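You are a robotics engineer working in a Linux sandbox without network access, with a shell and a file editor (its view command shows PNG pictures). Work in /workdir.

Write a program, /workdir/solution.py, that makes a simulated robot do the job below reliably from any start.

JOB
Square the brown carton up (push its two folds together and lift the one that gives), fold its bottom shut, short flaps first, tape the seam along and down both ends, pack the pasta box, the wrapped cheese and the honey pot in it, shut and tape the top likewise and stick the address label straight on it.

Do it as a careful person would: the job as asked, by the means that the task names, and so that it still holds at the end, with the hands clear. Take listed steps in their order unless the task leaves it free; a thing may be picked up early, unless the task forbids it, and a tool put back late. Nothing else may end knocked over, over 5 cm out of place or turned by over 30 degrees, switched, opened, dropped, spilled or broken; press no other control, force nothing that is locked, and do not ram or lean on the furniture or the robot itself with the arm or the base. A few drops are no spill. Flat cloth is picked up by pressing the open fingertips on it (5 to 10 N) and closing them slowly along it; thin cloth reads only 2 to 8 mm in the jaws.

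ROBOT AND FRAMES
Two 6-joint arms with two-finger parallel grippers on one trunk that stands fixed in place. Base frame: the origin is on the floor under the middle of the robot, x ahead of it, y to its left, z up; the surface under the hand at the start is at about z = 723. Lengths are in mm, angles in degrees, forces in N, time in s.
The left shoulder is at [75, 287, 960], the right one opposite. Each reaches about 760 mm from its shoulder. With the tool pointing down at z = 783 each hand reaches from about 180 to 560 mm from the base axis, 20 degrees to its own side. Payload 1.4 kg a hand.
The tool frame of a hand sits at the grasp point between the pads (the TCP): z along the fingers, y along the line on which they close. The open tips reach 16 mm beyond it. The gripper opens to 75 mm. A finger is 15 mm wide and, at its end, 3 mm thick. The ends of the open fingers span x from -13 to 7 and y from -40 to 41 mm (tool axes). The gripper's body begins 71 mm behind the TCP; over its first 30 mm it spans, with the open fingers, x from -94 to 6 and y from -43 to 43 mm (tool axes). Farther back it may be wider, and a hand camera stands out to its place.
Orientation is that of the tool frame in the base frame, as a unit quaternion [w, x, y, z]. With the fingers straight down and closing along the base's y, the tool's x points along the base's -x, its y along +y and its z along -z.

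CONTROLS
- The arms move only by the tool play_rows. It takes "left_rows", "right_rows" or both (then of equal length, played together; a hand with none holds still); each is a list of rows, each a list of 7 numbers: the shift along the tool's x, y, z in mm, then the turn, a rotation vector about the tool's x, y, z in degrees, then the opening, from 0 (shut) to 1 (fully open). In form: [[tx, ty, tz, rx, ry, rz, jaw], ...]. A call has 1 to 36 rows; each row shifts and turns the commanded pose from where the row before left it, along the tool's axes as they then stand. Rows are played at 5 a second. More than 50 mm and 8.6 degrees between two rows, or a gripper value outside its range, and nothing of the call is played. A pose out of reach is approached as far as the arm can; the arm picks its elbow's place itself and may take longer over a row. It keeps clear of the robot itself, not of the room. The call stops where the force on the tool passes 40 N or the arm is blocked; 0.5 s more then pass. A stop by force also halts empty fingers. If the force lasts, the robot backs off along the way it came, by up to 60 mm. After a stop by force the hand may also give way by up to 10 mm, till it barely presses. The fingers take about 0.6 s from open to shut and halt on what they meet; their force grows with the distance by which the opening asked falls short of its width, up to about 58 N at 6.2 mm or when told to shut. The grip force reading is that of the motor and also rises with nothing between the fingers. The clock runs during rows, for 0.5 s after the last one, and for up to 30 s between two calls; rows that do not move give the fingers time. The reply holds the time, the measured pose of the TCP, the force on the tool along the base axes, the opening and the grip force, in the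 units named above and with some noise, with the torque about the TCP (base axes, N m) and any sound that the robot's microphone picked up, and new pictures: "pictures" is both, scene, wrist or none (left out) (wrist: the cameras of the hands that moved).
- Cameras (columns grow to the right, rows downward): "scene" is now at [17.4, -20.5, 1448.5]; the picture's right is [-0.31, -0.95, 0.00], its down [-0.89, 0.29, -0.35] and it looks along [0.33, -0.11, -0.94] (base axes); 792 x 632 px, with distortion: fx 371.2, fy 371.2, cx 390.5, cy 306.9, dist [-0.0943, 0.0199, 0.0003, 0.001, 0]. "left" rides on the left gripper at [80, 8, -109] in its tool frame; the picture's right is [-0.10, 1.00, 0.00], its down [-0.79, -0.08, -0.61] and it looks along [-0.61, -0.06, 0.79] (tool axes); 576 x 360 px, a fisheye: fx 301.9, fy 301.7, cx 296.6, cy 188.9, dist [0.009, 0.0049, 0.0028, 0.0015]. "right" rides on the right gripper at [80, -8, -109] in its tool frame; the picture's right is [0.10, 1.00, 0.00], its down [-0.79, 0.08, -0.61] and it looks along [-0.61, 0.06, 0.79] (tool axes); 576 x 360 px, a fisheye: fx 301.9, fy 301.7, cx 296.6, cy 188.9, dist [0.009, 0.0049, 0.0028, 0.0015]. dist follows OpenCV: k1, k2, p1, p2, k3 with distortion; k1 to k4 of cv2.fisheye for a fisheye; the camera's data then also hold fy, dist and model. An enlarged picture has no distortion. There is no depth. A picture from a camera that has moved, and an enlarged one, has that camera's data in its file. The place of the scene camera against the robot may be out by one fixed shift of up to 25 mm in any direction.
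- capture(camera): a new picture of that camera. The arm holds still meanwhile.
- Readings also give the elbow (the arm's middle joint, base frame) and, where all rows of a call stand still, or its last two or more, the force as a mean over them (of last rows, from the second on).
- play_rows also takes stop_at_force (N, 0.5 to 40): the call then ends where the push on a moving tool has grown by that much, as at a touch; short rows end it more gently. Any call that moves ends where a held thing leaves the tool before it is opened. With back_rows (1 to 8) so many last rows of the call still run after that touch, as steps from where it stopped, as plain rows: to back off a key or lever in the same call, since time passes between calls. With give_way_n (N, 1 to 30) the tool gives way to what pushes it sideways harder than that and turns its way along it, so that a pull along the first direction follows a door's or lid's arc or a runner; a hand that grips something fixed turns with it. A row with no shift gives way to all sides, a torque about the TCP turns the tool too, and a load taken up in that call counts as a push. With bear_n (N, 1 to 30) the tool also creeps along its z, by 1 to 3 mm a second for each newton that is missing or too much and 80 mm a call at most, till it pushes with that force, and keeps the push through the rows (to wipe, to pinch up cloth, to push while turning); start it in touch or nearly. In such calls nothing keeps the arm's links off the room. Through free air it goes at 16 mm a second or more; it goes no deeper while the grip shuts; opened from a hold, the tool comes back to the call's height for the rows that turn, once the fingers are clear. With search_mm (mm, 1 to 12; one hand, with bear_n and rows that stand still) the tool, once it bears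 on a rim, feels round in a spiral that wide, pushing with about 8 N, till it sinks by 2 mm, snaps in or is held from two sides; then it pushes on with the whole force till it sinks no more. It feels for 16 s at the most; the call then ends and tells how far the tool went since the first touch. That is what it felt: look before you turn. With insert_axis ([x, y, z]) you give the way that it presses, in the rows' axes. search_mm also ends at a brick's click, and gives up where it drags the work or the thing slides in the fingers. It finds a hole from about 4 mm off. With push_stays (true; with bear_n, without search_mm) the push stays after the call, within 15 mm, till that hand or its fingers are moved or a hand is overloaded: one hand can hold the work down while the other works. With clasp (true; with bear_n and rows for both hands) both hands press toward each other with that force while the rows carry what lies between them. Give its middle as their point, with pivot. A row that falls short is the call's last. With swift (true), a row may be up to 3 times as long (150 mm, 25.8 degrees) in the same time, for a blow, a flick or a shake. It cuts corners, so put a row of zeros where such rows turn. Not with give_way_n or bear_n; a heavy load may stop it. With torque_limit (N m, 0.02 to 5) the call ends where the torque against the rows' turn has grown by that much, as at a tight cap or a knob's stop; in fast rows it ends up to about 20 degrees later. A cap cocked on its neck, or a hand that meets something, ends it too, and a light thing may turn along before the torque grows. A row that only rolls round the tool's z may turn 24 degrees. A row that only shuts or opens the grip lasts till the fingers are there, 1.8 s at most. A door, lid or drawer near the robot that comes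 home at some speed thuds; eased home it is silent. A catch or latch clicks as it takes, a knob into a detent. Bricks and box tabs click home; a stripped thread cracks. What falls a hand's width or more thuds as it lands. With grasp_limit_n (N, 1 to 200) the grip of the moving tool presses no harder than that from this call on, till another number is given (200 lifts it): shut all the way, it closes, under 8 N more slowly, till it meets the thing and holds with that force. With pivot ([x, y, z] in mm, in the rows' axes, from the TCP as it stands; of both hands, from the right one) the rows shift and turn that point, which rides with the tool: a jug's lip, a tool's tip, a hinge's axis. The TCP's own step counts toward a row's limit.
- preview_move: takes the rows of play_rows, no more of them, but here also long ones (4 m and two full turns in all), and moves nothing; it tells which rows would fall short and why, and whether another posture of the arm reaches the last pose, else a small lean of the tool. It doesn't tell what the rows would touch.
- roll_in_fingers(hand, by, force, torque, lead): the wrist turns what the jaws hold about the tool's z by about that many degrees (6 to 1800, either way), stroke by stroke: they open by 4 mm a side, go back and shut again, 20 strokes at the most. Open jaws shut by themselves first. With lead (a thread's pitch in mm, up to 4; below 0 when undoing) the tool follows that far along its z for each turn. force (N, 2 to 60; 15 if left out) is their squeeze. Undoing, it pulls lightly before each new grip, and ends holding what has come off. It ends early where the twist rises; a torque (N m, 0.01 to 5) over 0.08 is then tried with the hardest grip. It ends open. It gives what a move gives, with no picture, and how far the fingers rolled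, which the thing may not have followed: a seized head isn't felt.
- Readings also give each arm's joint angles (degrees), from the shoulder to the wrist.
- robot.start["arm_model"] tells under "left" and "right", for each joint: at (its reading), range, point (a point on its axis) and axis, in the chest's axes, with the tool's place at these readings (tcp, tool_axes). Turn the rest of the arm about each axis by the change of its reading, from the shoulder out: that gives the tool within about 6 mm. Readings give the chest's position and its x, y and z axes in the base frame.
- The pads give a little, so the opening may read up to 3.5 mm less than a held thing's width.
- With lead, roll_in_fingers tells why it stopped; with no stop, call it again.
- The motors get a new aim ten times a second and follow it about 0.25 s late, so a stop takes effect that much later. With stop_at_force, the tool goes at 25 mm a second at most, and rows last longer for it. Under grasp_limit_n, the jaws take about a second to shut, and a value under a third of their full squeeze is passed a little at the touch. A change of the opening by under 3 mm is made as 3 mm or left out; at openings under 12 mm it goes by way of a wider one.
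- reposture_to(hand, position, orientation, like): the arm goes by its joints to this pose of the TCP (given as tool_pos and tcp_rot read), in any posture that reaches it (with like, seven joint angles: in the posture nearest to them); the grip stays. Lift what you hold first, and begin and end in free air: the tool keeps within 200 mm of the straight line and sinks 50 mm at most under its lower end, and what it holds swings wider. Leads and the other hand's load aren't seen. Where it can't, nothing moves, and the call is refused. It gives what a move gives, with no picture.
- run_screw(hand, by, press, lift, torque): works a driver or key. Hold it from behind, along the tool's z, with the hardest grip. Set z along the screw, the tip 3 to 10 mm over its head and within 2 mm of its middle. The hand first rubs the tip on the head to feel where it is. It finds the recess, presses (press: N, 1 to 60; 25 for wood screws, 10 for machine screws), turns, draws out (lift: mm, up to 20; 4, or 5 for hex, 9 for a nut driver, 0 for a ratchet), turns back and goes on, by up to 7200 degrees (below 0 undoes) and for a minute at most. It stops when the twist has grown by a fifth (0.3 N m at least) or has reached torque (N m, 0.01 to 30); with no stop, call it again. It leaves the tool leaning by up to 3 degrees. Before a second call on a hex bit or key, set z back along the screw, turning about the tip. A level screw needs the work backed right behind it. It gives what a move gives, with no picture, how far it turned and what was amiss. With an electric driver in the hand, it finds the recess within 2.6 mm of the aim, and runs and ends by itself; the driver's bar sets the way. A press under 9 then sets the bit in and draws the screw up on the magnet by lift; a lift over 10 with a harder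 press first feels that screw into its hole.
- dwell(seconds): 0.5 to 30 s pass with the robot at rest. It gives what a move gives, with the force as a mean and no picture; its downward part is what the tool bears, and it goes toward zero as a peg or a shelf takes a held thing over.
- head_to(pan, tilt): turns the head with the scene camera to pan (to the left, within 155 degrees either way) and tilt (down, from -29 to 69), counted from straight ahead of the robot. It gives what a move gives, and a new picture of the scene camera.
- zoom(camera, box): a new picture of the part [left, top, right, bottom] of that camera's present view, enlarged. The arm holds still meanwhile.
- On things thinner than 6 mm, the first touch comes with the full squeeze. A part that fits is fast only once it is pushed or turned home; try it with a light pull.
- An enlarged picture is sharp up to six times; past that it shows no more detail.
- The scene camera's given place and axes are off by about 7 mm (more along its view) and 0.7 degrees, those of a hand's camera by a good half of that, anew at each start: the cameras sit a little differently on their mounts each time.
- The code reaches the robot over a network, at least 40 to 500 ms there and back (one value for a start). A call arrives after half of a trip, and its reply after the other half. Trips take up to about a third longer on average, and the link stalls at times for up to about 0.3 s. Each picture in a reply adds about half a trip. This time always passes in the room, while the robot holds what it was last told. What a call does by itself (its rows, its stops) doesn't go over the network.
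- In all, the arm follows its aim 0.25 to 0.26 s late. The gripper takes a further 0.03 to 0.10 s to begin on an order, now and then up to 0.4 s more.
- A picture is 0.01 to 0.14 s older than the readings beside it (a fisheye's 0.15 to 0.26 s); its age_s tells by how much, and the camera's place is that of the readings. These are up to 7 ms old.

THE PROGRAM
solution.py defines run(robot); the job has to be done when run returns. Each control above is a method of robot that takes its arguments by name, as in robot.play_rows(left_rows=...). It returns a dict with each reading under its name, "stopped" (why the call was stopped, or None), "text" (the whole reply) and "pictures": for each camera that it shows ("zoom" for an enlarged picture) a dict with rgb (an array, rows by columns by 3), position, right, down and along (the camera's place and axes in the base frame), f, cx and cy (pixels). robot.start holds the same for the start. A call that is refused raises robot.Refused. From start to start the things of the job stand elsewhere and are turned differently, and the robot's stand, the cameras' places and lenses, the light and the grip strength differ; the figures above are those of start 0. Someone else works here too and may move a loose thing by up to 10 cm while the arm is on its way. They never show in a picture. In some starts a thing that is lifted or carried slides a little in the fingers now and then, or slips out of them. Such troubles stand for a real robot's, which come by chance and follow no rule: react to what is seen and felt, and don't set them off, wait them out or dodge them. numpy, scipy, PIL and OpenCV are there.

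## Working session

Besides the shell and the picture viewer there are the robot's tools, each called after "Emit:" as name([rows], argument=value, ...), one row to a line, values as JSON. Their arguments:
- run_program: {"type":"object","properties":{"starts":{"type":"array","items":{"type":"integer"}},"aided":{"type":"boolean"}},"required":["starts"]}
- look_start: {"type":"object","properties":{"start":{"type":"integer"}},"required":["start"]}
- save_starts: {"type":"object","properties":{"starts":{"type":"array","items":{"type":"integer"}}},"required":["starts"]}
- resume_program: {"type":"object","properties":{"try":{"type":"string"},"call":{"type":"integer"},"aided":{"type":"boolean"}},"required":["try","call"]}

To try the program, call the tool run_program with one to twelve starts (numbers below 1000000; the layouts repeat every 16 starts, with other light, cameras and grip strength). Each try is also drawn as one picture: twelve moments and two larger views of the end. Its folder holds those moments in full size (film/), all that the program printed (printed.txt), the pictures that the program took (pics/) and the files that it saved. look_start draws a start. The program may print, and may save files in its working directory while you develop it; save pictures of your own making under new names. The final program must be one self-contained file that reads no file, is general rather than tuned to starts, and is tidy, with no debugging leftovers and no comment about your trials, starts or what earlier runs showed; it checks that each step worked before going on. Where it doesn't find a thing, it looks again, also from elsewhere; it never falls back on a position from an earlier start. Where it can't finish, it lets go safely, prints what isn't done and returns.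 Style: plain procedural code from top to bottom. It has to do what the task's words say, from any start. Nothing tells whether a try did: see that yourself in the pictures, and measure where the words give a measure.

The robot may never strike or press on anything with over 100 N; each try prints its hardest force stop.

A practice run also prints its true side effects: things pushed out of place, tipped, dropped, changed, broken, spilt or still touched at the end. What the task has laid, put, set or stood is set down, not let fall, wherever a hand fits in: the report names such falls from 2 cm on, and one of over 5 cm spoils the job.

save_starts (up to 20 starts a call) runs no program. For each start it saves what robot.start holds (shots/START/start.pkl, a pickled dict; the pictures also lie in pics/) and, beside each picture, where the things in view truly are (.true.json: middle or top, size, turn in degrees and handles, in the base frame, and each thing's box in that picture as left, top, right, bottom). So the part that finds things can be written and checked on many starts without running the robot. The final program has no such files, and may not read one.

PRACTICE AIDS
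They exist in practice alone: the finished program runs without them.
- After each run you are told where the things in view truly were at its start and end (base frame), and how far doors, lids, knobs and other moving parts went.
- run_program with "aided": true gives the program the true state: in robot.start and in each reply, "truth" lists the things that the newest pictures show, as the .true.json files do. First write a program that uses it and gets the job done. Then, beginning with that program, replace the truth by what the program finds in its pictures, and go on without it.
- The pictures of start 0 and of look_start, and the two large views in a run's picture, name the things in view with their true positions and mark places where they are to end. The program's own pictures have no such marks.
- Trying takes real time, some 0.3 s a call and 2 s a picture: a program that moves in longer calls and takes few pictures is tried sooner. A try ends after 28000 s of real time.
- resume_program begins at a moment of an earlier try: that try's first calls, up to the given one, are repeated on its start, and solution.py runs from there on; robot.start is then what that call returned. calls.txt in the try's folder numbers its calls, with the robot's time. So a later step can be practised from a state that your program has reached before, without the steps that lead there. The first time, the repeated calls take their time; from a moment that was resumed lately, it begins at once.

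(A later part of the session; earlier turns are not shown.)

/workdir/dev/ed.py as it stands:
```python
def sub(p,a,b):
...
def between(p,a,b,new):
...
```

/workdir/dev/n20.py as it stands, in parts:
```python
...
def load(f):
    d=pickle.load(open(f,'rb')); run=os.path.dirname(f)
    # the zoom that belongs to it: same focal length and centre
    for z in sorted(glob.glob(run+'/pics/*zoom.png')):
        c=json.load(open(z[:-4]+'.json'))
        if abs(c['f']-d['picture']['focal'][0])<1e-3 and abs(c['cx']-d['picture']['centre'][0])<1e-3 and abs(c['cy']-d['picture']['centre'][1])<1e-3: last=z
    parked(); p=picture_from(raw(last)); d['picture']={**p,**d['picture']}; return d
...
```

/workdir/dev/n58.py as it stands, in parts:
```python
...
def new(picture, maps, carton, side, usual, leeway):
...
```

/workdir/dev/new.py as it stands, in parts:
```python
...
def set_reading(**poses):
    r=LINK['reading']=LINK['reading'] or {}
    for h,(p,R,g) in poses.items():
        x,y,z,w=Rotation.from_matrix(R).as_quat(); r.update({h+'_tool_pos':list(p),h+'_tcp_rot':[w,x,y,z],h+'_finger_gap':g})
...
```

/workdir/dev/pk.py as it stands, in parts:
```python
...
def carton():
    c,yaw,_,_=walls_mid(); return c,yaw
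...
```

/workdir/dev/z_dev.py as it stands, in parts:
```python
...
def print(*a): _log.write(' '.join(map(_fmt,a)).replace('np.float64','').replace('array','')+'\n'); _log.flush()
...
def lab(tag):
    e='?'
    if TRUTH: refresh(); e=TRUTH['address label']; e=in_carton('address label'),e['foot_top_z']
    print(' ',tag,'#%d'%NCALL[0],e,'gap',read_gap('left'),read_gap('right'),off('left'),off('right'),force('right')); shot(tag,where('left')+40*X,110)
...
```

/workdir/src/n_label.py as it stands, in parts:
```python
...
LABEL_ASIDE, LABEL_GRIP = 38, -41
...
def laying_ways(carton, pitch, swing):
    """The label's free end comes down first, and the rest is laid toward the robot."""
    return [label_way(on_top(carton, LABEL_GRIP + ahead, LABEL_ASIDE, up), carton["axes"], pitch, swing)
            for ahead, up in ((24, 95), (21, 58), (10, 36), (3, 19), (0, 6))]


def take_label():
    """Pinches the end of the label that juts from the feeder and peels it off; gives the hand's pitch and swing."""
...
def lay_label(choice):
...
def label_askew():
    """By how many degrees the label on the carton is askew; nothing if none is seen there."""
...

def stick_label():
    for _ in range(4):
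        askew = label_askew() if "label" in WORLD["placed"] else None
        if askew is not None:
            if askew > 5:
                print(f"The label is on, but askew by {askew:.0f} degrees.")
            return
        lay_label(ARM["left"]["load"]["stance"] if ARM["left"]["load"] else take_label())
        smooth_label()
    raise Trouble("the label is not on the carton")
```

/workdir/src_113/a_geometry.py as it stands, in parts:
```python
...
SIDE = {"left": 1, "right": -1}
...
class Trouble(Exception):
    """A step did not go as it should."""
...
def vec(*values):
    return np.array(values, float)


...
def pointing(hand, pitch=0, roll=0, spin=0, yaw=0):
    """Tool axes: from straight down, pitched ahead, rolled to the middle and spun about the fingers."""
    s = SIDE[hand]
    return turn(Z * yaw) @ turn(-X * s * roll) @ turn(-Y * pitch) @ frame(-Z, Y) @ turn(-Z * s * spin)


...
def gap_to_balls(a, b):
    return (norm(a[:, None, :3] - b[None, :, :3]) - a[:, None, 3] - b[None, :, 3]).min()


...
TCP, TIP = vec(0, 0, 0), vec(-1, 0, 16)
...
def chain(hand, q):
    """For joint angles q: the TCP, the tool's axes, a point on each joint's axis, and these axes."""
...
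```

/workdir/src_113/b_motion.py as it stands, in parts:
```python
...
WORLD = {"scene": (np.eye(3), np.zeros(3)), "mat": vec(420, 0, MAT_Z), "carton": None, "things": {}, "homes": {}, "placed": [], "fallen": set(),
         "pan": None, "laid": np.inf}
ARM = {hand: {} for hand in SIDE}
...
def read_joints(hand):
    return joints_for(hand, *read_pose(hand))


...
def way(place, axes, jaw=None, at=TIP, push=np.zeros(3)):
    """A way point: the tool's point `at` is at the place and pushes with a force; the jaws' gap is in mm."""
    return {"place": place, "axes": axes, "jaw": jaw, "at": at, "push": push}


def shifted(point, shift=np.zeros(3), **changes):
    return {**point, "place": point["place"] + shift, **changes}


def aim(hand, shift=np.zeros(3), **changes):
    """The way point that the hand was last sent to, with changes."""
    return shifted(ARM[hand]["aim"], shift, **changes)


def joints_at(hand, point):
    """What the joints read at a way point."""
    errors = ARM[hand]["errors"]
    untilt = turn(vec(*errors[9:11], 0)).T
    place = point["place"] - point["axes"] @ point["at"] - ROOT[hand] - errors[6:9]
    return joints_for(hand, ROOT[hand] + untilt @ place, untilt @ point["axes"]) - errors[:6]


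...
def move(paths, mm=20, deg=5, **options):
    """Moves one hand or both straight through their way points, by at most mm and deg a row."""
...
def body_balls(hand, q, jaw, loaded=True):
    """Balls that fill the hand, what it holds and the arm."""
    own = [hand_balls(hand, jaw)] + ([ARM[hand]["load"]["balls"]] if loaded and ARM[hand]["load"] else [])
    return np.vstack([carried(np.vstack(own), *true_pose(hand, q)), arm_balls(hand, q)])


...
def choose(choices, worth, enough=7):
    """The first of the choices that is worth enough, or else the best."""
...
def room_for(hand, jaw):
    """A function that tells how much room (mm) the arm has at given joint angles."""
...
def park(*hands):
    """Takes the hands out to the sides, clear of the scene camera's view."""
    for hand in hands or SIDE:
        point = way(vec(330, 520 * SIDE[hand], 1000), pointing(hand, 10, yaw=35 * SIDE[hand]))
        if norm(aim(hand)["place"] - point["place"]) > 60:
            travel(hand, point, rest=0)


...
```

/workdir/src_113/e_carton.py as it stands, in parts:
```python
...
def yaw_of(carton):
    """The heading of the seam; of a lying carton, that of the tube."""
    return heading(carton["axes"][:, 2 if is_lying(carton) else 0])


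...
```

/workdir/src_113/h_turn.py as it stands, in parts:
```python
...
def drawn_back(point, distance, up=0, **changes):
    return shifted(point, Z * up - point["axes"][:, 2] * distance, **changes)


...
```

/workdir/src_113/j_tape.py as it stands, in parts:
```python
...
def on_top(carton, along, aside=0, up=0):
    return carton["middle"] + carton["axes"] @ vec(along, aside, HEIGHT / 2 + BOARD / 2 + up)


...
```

View /workdir/pics/m.png

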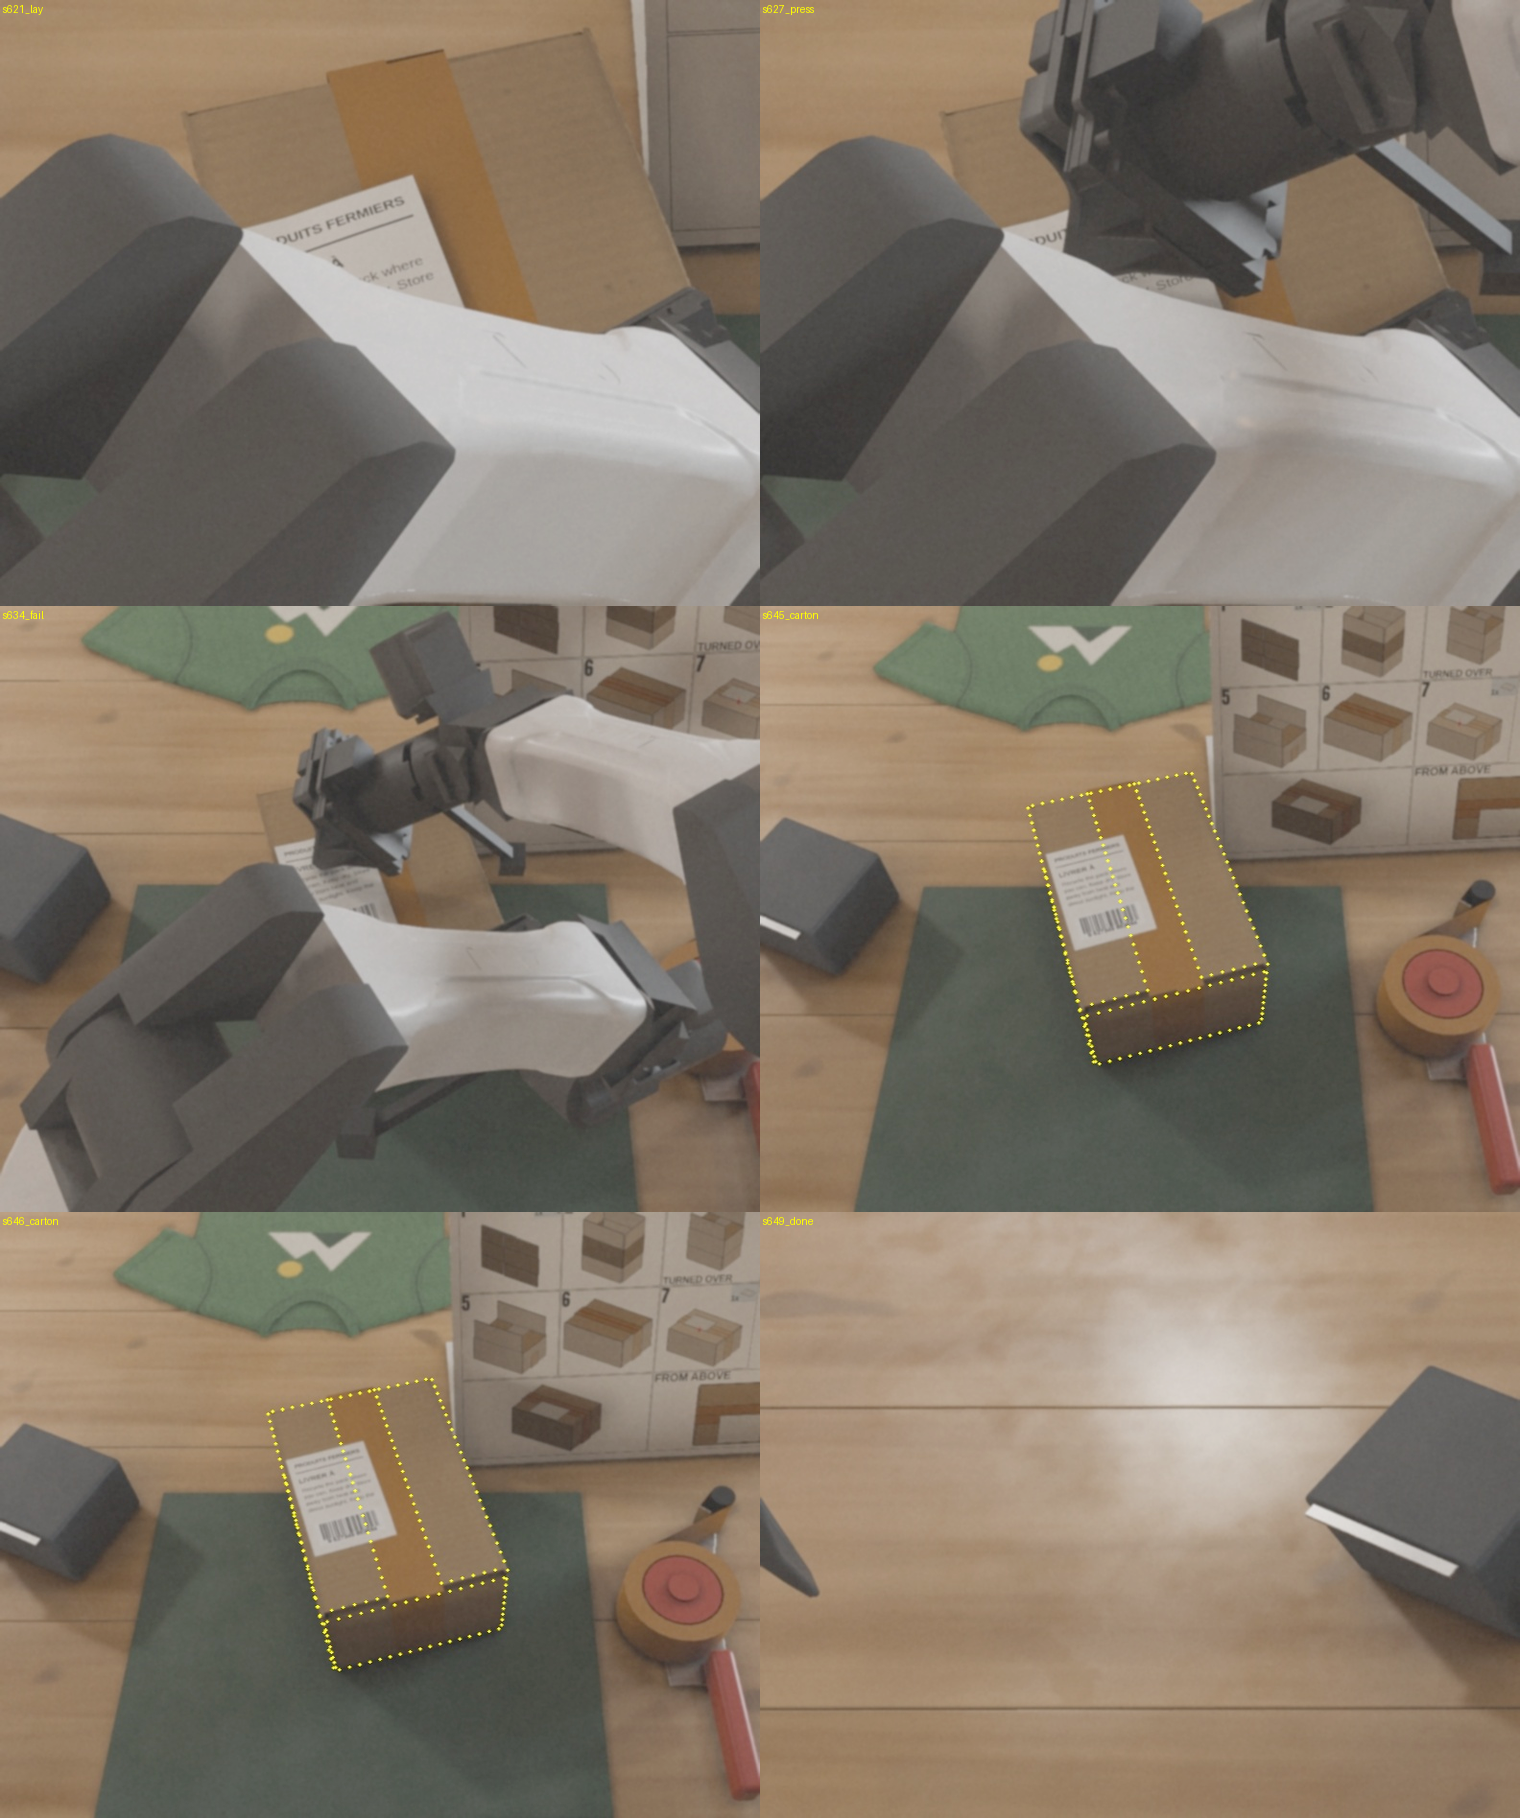

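```bash
cd /workdir && python3 - <<'E'
exec(open('dev/ed.py').read())
between('n_label','def smooth_label():','    carton, left_arm', '''def release_label():
    """Draws the left finger out from under the label's near end, and takes that hand away past the other arm."""
    move({"left": [aim("left", jaw=10)]}, rest=0.8)
    ARM["left"]["load"] = None
    WORLD["placed"].append("label")
    move({"left": [aim("left", -45 * WORLD["carton"]["axes"][:, 0])]}, mm=5)
    room, ways_out = room_for("left", 10), [drawn_back(aim("left", aside * Y), back, 40) for back, aside in ((40, 0), (30, 30), (15, 60))]
    #D print('  out', [round(room(joints_at("left", point))) for point in ways_out])
    move({"left": [choose(ways_out, lambda point: room(joints_at("left", point)), 15)[0]]})
    park("left")


def smooth_label():
    """Presses the label's far end down while the left hand lets go, and strokes it flat."""
''')
E
sed -n '/def release_label/,$p' src/n_label.py | head -50; cat dev/ed.py
```

```text
def release_label():
    """Draws the left finger out from under the label's near end, and takes that hand away past the other arm."""
    move({"left": [aim("left", jaw=10)]}, rest=0.8)
    ARM["left"]["load"] = None
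    WORLD["placed"].append("label")
    move({"left": [aim("left", -45 * WORLD["carton"]["axes"][:, 0])]}, mm=5)
    room, ways_out = room_for("left", 10), [drawn_back(aim("left", aside * Y), back, 40) for back, aside in ((40, 0), (30, 30), (15, 60))]
    #D print('  out', [round(room(joints_at("left", point))) for point in ways_out])
    move({"left": [choose(ways_out, lambda point: room(joints_at("left", point)), 15)[0]]})
    park("left")


def smooth_label():
    """Presses the label's far end down while the left hand lets go, and strokes it flat."""
    carton, left_arm = WORLD["carton"], body_balls("left", read_joints("left"), 0)

    def finger(stance, along, aside=0, up=0, newtons=7):
        axes = pointing("right", *stance, yaw_of(carton))
        return way(on_top(carton, along, LABEL_ASIDE + aside, up), axes, 0, TIP + vec(8, 3, 0) * np.tanh(-4 * axes[2]), -newtons * Z * (up == 0))

    def worth(stance):
        strokes = [finger(stance, along, aside, up) for along in (-52, 52) for aside in (-25, 25) for up in (0, 40)]
        pressing = [body_balls("right", joints_at("right", finger(stance, along)), 0) for along in (46, 24)]
        return min(ease("right", strokes), ease("right", strokes, surroundings()) + 5, gap_to_balls(np.vstack(pressing), left_arm) / 5)

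    stance, value = choose([(pitch, roll, spin) for spin in (-90, -80) for roll in (50, 43) for pitch in (20, 16, 24, 12)], worth, 6)
    #D print('  stance', stance, value)
    travel("right", finger(stance, 46, 0, 40))
    settle("right", within=2)
    move({"right": [finger(stance, 46, 0, 3), finger(stance, 46), finger(stance, 26)]}, mm=5, rest=0.4)
    #D lab('press')
    move({"left": [aim("left", jaw=10)]}, rest=0.8)
    ARM["left"]["load"] = None
    WORLD["placed"].append("label")
    move({"left": [aim("left", -45 * carton["axes"][:, 0])]}, mm=5)
    move({"left": [drawn_back(aim("left"), 40, 40)]})
    park("left")
    move({"right": [finger(stance, -54), finger(stance, -54, 0, 20)]}, mm=6)
    for aside, start, end in ((25, 50, -54), (-25, 50, -54), (0, 10, 54)):
        move({"right": [finger(stance, start, aside, 20), finger(stance, start, aside, 3)]}, mm=14)
        move({"right": [finger(stance, start, aside), finger(stance, end, aside), finger(stance, end, aside, 20)]}, mm=7)
    move({"right": [aim("right", 50 * Z)]})


def label_askew():
    """By how many degrees the label on the carton is askew; nothing if none is seen there."""
    carton = look_at_carton(flaps=0)
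    spot = on_top(carton, 0, LABEL_ASIDE)
    label = locate(scene_picture(spot, 170), "stuck label", spot, 44, yaw_of(carton) + np.arange(-20, 21, 4), 4, spot[2])
    #D print('  stuck', (label['place'] - spot) @ carton['axes'], label['yaw'] - yaw_of(carton), '%.2f %.2f' % (label['share'], label['colour'])); lab('done'); shot('end', spot, 190)
def sub(p,a,b):
    p='/workdir/src/'+p+'.py'*(not p.endswith('.py')) if not p.startswith('/') else p; s=open(p).read(); assert s.count(a)>=1,(p,a[:60]); open(p,'w').write(s.replace(a,b))
def between(p,a,b,new):
    p='/workdir/src/'+p+'.py'*(not p.endswith('.py')) if not p.startswith('/') else p; s=open(p).read(); i=s.index(a); j=s.index(b,i) if b else len(s); open(p,'w').write(s[:i]+new+s[j:])
```

```bash
cd /workdir && python3 - <<'E'
exec(open('dev/ed.py').read())
sub('n_label','''    #D lab('press')
    move({"left": [aim("left", jaw=10)]}, rest=0.8)
    ARM["left"]["load"] = None
    WORLD["placed"].append("label")
    move({"left": [aim("left", -45 * carton["axes"][:, 0])]}, mm=5)
    move({"left": [drawn_back(aim("left"), 40, 40)]})
    park("left")
''','''    #D lab('press')
    if ARM["left"]["load"]:
        release_label()
''')
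between('n_label','def stick_label():',None,'''def stick_label():
    for _ in range(3):
        if "label" not in WORLD["placed"] or label_askew() is None:
            lay_label(ARM["left"]["load"]["stance"] if ARM["left"]["load"] else take_label())
        smooth_label()
        askew = label_askew()
        if askew is not None:
            if askew > 5:
                print(f"The label is on, but askew by {askew:.0f} degrees.")
            return
    raise Trouble("the label is not on the carton")
''')
E
python3 dev/mk.py && cat dev/new.py | head -60; cat dev/z_dev.py | head -120
```

```text
"offline: loads the new sources"
import glob,json,pickle,sys,time,os
for _f in sorted(glob.glob('/workdir/src/[a-y]_*.py')): exec(compile(open(_f).read(),_f,'exec'))
np.set_printoptions(precision=1,suppress=True,linewidth=220)
def raw(f):
    c=json.load(open(f[:-4]+'.json')); c['rgb']=cv2.imread(f)[:,:,::-1].copy(); return c
def blank():
    for h in SIDE: ARM[h].update(errors=np.zeros(17),trim=np.zeros(6),load=None)
    WORLD['scene']=(np.eye(3),np.zeros(3))
def set_reading(**poses):
    r=LINK['reading']=LINK['reading'] or {}
    for h,(p,R,g) in poses.items():
        x,y,z,w=Rotation.from_matrix(R).as_quat(); r.update({h+'_tool_pos':list(p),h+'_tcp_rot':[w,x,y,z],h+'_finger_gap':g})
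def parked(): set_reading(**{h:(vec(330,520*s,1010),pointing(h,10,yaw=35*s),75) for h,s in SIDE.items()})
def rgb_of(pic): return (255*(np.clip(np.exp(pic['light'])-12,0,255)/255)**0.7).astype(np.uint8)
def overlay(pic,pts,solids=(),size=400,pad=30,mark=True):
    seen=in_view(pic,pts,solids); uv=project(pic,pts); ok=uv[seen] if seen.sum()>3 else uv; lo,hi=ok.min(0)-pad,ok.max(0)+pad; c=(lo+hi)/2; s=size/(hi-lo).max()
    im=cv2.warpAffine(rgb_of(pic),np.array([[s,0,size/2-s*c[0]],[0,s,size/2-s*c[1]]]),(size,size),flags=cv2.INTER_AREA)
    for u,v in (uv[seen]-c)*s+size/2:
        if mark: cv2.circle(im,(int(u*8),int(v*8)),8,(255,255,0),-1,cv2.LINE_AA,3)
    return im
def sheet(ims,cols=4,labels=None):
    for i,l in enumerate(labels or []): cv2.putText(ims[i],str(l),(3,13),0,0.45,(0,255,255))
    ims=list(ims)+[ims[0]*0]*(-len(ims)%cols)
    cv2.imwrite('/workdir/pics/m.png',np.vstack([np.hstack(ims[i:i+cols]) for i in range(0,len(ims),cols)])[:,:,::-1])
MATS={0:(360,-115),1:(410,-65),2:(510,35),3:(510,85),4:(410,-65),5:(410,-15),6:(410,-15),7:(410,-15),8:(510,35),9:(510,85),10:(460,-15),11:(410,85),12:(510,-15),13:(460,-15),14:(410,-15),15:(410,35)}
def layout(st): return pickle.load(open(f'/workdir/runs/06{4+st//8}_start{st}/D.pkl','rb'))['truth']
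def true_flat(TR):
    g=lambda k:vec(*TR[k]['pivot']); yaw=heading(g('back top flap')+g('back bottom flap')-g('left top flap')-g('left bottom flap'))+90; v=turn(Z*yaw)@Y
    C=((g('back top flap')+g('back bottom flap'))/2+vec(*TR['back wall']['centre']))/2+v*80; D=((g('left top flap')+g('left bottom flap'))/2+vec(*TR['left wall']['centre']))/2-v*120
    return vec(*((C+D)/2)[:2],MAT_Z),yaw
blank()
NAMES={'pasta box':'pasta box','wrapped cheese':'wrapped cheese','honey pot':'honey pot','tape gun':'red tape gun','label':'address label'}
def true_things(TR):
    o={}
    for n,t in NAMES.items():
        e=TR[t]; P=vec(*(e['handles'][0] if 'gun' in n else e['centre'])[:2],720); yaw=e['yaw']+(90 if n=='label' else 0); A=turn(Z*yaw)
        o[n]=dict(place=P,axes=A,yaw=yaw,solids=placed(n,P,A)[2],share=0.8,colour=0.8,count=99)
    return o

# ================================================================ dev hooks
import pickle, time, traceback
np.set_printoptions(precision=1,suppress=True,linewidth=220)
_log=open('log.txt','w')
def _fmt(x): return '%.1f'%x if isinstance(x,(float,np.floating)) else str(x)
def print(*a): _log.write(' '.join(map(_fmt,a)).replace('np.float64','').replace('array','')+'\n'); _log.flush()
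TRUTH={}; NCALL=[0]; SHOTS=[0]
_call=call
def call(name,**k):
    try: r=_call(name,**k)
    except Trouble as e: print('  REFUSED',NCALL[0],str(e)[:200]); raise
    NCALL[0]+=1
    for e in r.get('truth') or []: TRUTH[e['name'].replace('brown carton ','')]=e
    t=[l for l in r['text'].split('\n') if not l.startswith(('clock','stops so','left_','right_','chest','head','pictures','left joints','right joints','truth','heard: rip'))]
    if name=='play_rows' and t and 'as much as was asked' not in t[0]: print('  TEXT',NCALL[0],' | '.join(t)[:160])
    return r
def T(n,k='centre'): return vec(*TRUTH[n][k])
def refresh(): call('capture',camera='scene')
def angles():
    g=lambda k:f"{TRUTH[k]['now']:.0f}" if k in TRUTH else '?'
    return 'wall '+g('left wall')+' B '+' '.join(g(f'{a} bottom flap') for a in('left','right','front','back'))+' T '+' '.join(g(f'{a} top flap') for a in('left','right','front','back'))
def true_carton():
    try:
        P=[T(f'{k} {e} flap','pivot') for k in('front','back') for e in('bottom','top')]; a=T('front bottom flap','axis')
        return '%s yaw %.0f'%(np.mean(P,0).round(),wrapped(heading(a),180))
    except KeyError: return '?'
def tell(tag,*a):
    if TRUTH: refresh()
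    print(' ',tag,'#%d'%NCALL[0],*a,'|',true_carton(),angles())
def force(h): return vec(*LINK['reading'][h+'_ft_force']).round()
def off(h): return (where(h,aim(h)['at'])-aim(h)['place']).round()
def save(name,pic,pts=None,solids=()):
    im=(255*(np.clip(np.exp(pic['light'])-12,0,255)/255)**0.8).astype(np.uint8)[:,:,::-1].copy()
    if pts is not None:
        for u,v in project(pic,pts[in_view(pic,pts,solids)]): cv2.circle(im,(int(u*8),int(v*8)),9,(0,255,255),-1,cv2.LINE_AA,3)
    cv2.imwrite('s%03d_%s.jpg'%(NCALL[0],name.replace(' ','')),im)
def shot(name,place=None,half=260):
    save(name,scene_picture(place if place is not None else WORLD['carton']['middle'] if WORLD['carton'] else WORLD['mat'],half))
def stash(name,**d):
    if 'picture' in d: d['picture']={k:v for k,v in d['picture'].items() if k not in('light','slopes')}
    pickle.dump(dict(d,truth=dict(TRUTH),call=NCALL[0]),open('d%03d_%s.pkl'%(NCALL[0],name.replace(' ','')),'wb'))
def mark(name):
    call('dwell',seconds=0.5)
    W={k:({a:b for a,b in v.items() if a not in('light','slopes')} if k=='view' else v) for k,v in WORLD.items()}
    pickle.dump(dict(ARM=ARM,WORLD=W,heard=LINK['heard'],T=TRUTH,n=NCALL[0],name=name,clock=LINK['reading']['clock']),open(f'mark_{name}.pkl','wb'))
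    print('MARK',name,NCALL[0],'t',round(LINK['reading']['clock']),time.strftime('%H:%M'))
def run(robot):
    begin(robot); steps=[s for s in STEPS]
    names=[s[1].__name__ for s in steps]; names[5]='tape_bottom'; names[9]='tape_top'; first=0
    if STATES:
        seen={e['name'].replace('brown carton ',''):e for e in robot.start.get('truth') or []}
        STATE=min(STATES,key=lambda s:abs(s['clock']-robot.start['clock'])+sum(norm(vec(*e['centre'])-vec(*s['T'][n]['centre'])) for n,e in seen.items() if 'centre' in e and 'centre' in s['T'].get(n,{})))
        print('FROM',STATE['name'],STATE['n'])
        for h in SIDE: ARM[h].update(STATE['ARM'][h])
        WORLD.update(STATE['WORLD']); LINK['heard']=STATE['heard']; TRUTH.update(STATE['T']); NCALL[0]=STATE['n']
        if STATE['name'] in names: first=names.index(STATE['name'])+1
    todo=[(n,globals()[n]) for n in PLAN] if PLAN else list(zip(names,[s[1] for s in steps]))[first:]
    try:
        for name,step in todo:
            if not carry_out(name,step): print('FAILED',name,NCALL[0]); break
            mark(name)
            if name==LAST: break
        else: print('END')
    except Exception: print('CRASH',traceback.format_exc()[-700:])
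    if not KEEP_HEAD: call('head_to',pan=150,tilt=0)
NAMES={'tape gun':'red tape gun','label':'address label'}
def seen_thing(name,t,n=1):
    e=TRUTH.get(NAMES.get(name,name)); d='?'
    if e: d='%s %.0f'%((t['place']-vec(*(e['handles'][0] if 'gun' in name else e['centre'])))[:2].round(),wrapped(t['yaw']-e['yaw']-(90 if name=='label' else 0),180)*(name!='honey pot'))
    print('  saw',name[:7],n,t['place'][:2].round(),round(t['yaw']),'err',d,'%.2f %.2f'%(t['share'],t['colour']),t['count'])
def seen_carton(picture,guess,c,near,far,shear,flaps):
    e=carton_edges(c,bent_creases(c)); save('carton',picture,e[0],e[2]); stash('carton',picture=picture,guess=guess,found=c,shear=shear,flaps=flaps)
    print('  carton #%d'%NCALL[0],c['middle'].round(),'yaw %.0f sh %.0f'%(yaw_of(c),c['shear']),c['upper'].round(),'%.2f %.2f c%.2f'%(near['share'],far['share'],credit(picture,{**c,'share':1})),'|',true_carton(),angles())
def true_grasp():
    if 'red tape gun' not in TRUTH: return ''
    refresh(); e=TRUTH['red tape gun']; p,R=pose_of('right'); a,b=vec(*e['handles'][0]),vec(*e['centre'])
    return 'true',R.T@(a-p),R.T@(b-a)
def in_carton(name):
    try:
        P=[T(f'{k} {e} flap','pivot') for k in('front','back') for e in('bottom','top')]; yaw=wrapped(heading(T('front bottom flap','axis')),180); e=TRUTH[name]
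        return 'true',((vec(*e['centre'])-np.mean(P,0))@turn(Z*yaw)).round(),round(wrapped(e['yaw']-yaw,180)),e.get('tilt')
    except KeyError: return '?'

def roller(tag,*a):
    c=WORLD['carton']; t='?'
    if TRUTH:
        refresh(); e=TRUTH['red tape gun']; H=vec(*e['handles'][0]); d=unit(vec(*e['centre'])-H); G=pose_of('right')[1]@ARM['right']['load']['pose'][1]
        G=Rotation.from_rotvec(np.cross(G@unit(vec(93.4,17.5,0)),d)).as_matrix()@G; R=H+G@vec(235,-34,0)
        P=[T(f'{k} {e} flap','pivot') for k in('front','back') for e in('bottom','top')]; yaw=wrapped(heading(T('front bottom flap','axis')),180)
        t=((R-np.mean(P,0))@turn(Z*yaw)-53*Z).round()
    print(' ',tag,'#%d'%NCALL[0],*a,'read',roller_at(c).round(),'true',t,'rip',heard('rip'),heard('snap'),'|',true_carton(),angles()[5:])

def far_end():
    c=WORLD['carton']; P=on_top(c,124,0,-25); best=None
    for d in (150,120):
      for az in (30,45,60):
        for el in (20,35,50):
          for sp in range(-180,180,30):
            v=turn(Z*(yaw_of(c)+az))@vec(cos(el),0,sin(el))
            for tilt in (0,25):
              w=way(P+v*d,frame(-v,Z)@turn(Z*sp)@turn(Y*(38-tilt)),0,vec(80,8,-109)); e=ease('left',[w],obstacles())
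              if e>6 and (best is None or (cos(az)*cos(el),e)>best[0]): best=((cos(az)*cos(el),e),w)
    if best: travel('left',best[1],rest=1); save('far',hand_picture('left')); park()
def lab(tag):
    e='?'
    if TRUTH: refresh(); e=TRUTH['address label']; e=in_carton('address label'),e['foot_top_z']
    print(' ',tag,'#%d'%NCALL[0],e,'gap',read_gap('left'),read_gap('right'),off('left'),off('right'),force('right')); shot(tag,where('left')+40*X,110)
def held(name,tag):
    if not TRUTH: return
    h=GOODS[name]['hand']; pic=hand_picture(h); refresh(); e=TRUTH[name]; p,R=pose_of(h); L=ARM[h]['load']
    save(tag,pic); stash(tag+name[:3],picture=pic,rgb=(np.exp(pic['light'])-12).clip(0,255).astype(np.uint8),load=L,pose=(p,R))
    print('  held',tag,'#%d'%NCALL[0],'in hand',(R.T@(vec(*e['centre'])-p)).round(),'model',L['middle'].round(),'tilt',e.get('tilt'),off(h),read_gap(h),in_carton(name))
def troubled(step,e):
    print('RETRY',step.__name__,NCALL[0],str(e)[:110])
    try: tell('fail',off('left'),off('right'),force('left'),force('right')); shot('fail')
    except Exception: pass
```

```bash
cd /workdir && cat > dev/n120.py <<'E'
exec(open('/workdir/dev/new.py').read())
import re
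for d in sorted(glob.glob('/workdir/runs/1[01][479136]_start*')):
    try:
        S=pickle.load(open(d+'/mark_tape_top.pkl','rb')); L=open(d+'/log.txt').read()
        ch=eval(re.findall(r'  label (\(.*?\))',L)[-1]); st=eval(re.findall(r'  stance (\(.*?\))',L)[-1])
    except Exception as e: continue
    for h in SIDE: ARM[h].update(S['ARM'][h])
    WORLD.update(S['WORLD']); c=WORLD['carton']
    try:
        axes=pointing('right',*st,yaw_of(c)); f=way(on_top(c,26,LABEL_ASIDE,0),axes,0,TIP+vec(8,3,0)*np.tanh(-4*axes[2]))
        p,R=chain('right',joints_at('right',f))[:2]; set_reading(right=(p,R,0))
        a=shifted(laying_ways(c,*ch)[-1],-45*c['axes'][:,0]); room=room_for('left',10)
        o=body_balls('right',read_joints('right'),0)
        W=[a]+[drawn_back(shifted(a,aside*Y),back,40) for back,aside in ((40,0),(30,30),(15,60))]
        v=[round(room(joints_at('left',w))) for w in W]
        if v[1]<15: print(d[-12:],ch,st,round(yaw_of(c)),v,[round(gap_to_balls(body_balls('left',joints_at('left',w),10),o)) for w in W],'meet' in L[-3000:])
    except Exception as e: print(d,'err',e)
E
python3 dev/n120.py 2>&1 | tail -30
```

```text
/104_start43 (68, 18) (16, 50, -90) 14 [-3, 8, 15, 32] [68, 27, 51, 68] False
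/104_start44 (68, 0) (20, 50, -90) 14 [-3, 7, 20, 36] [70, 80, 77, 82] False
/104_start45 (68, 0) (20, 50, -90) 13 [-3, 13, 26, 42] [70, 80, 77, 83] False
/104_start49 (68, -12) (20, 50, -90) 13 [-3, -3, 8, 24] [70, 81, 80, 85] False
/107_start50 (68, -6) (20, 50, -90) 14 [-3, 7, 21, 38] [70, 81, 78, 84] False
/107_start52 (68, 0) (20, 50, -90) 14 [-3, -3, 11, 24] [70, 80, 77, 82] False
/107_start53 (68, 0) (20, 50, -90) 13 [-3, 6, 19, 36] [70, 80, 77, 82] False
/107_start54 (68, 6) (20, 50, -80) 16 [-3, 9, 23, 38] [70, 64, 77, 80] False
/107_start55 (68, 0) (20, 50, -90) 15 [-3, 8, 21, 37] [70, 80, 76, 81] False
/107_start56 (68, 0) (20, 50, -90) 14 [-3, 5, 19, 35] [70, 80, 77, 82] False
/107_start57 (68, 0) (20, 50, -90) 15 [-14, -31, -20, -6] [70, 80, 76, 81] True
/107_start61 (68, 0) (20, 50, -90) 13 [-3, 13, 26, 42] [70, 80, 77, 82] False
/107_start63 (62, 0) (20, 50, -90) 17 [-2, 12, 25, 41] [69, 70, 69, 74] False
/109_start64 (62, 0) (20, 50, -90) 11 [-2, -4, 6, 21] [69, 69, 75, 80] False
/109_start65 (68, -12) (20, 50, -90) 13 [-3, -1, 12, 27] [70, 81, 80, 85] False
/109_start66 (68, -6) (20, 50, -90) 16 [-3, 7, 19, 36] [70, 81, 77, 82] False
/109_start68 (68, 0) (20, 50, -90) 16 [-3, -7, 9, 24] [70, 74, 76, 80] False
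/109_start69 (68, 0) (20, 50, -90) 14 [-3, 5, 18, 34] [70, 80, 76, 81] False
/109_start73 (68, 0) (20, 50, -90) 15 [-3, 6, 20, 36] [70, 80, 76, 81] False
/109_start75 (68, 18) (24, 43, -90) 15 [-3, 4, 18, 30] [51, 19, 33, 45] False
/109_start76 (68, 0) (20, 50, -90) 15 [-3, 10, 22, 38] [70, 80, 76, 81] False
/109_start77 (68, 0) (20, 50, -90) 17 [-3, 14, 25, 41] [70, 80, 75, 79] False
116_start112 (62, 0) (20, 50, -90) 14 [-2, -4, 4, 19] [69, 57, 74, 77] False
116_start113 (68, -12) (20, 50, -90) 15 [-3, -3, 9, 24] [70, 81, 79, 84] False
116_start116 (68, 0) (20, 50, -90) 13 [-3, -1, 11, 24] [70, 80, 77, 83] False
116_start117 (68, 0) (20, 50, -90) 15 [-3, 6, 18, 34] [70, 79, 76, 81] False
116_start119 (68, 0) (20, 50, -90) 16 [-3, 9, 21, 38] [70, 74, 76, 80] False
116_start120 (68, 0) (20, 50, -90) 16 [-3, 3, 17, 33] [70, 80, 76, 80] False
116_start122 (68, 0) (20, 50, -90) 17 [-3, 14, 25, 41] [70, 77, 73, 77] False
116_start123 (68, 18) (20, 50, -80) 16 [-3, 6, 19, 34] [58, 21, 39, 58] True
```

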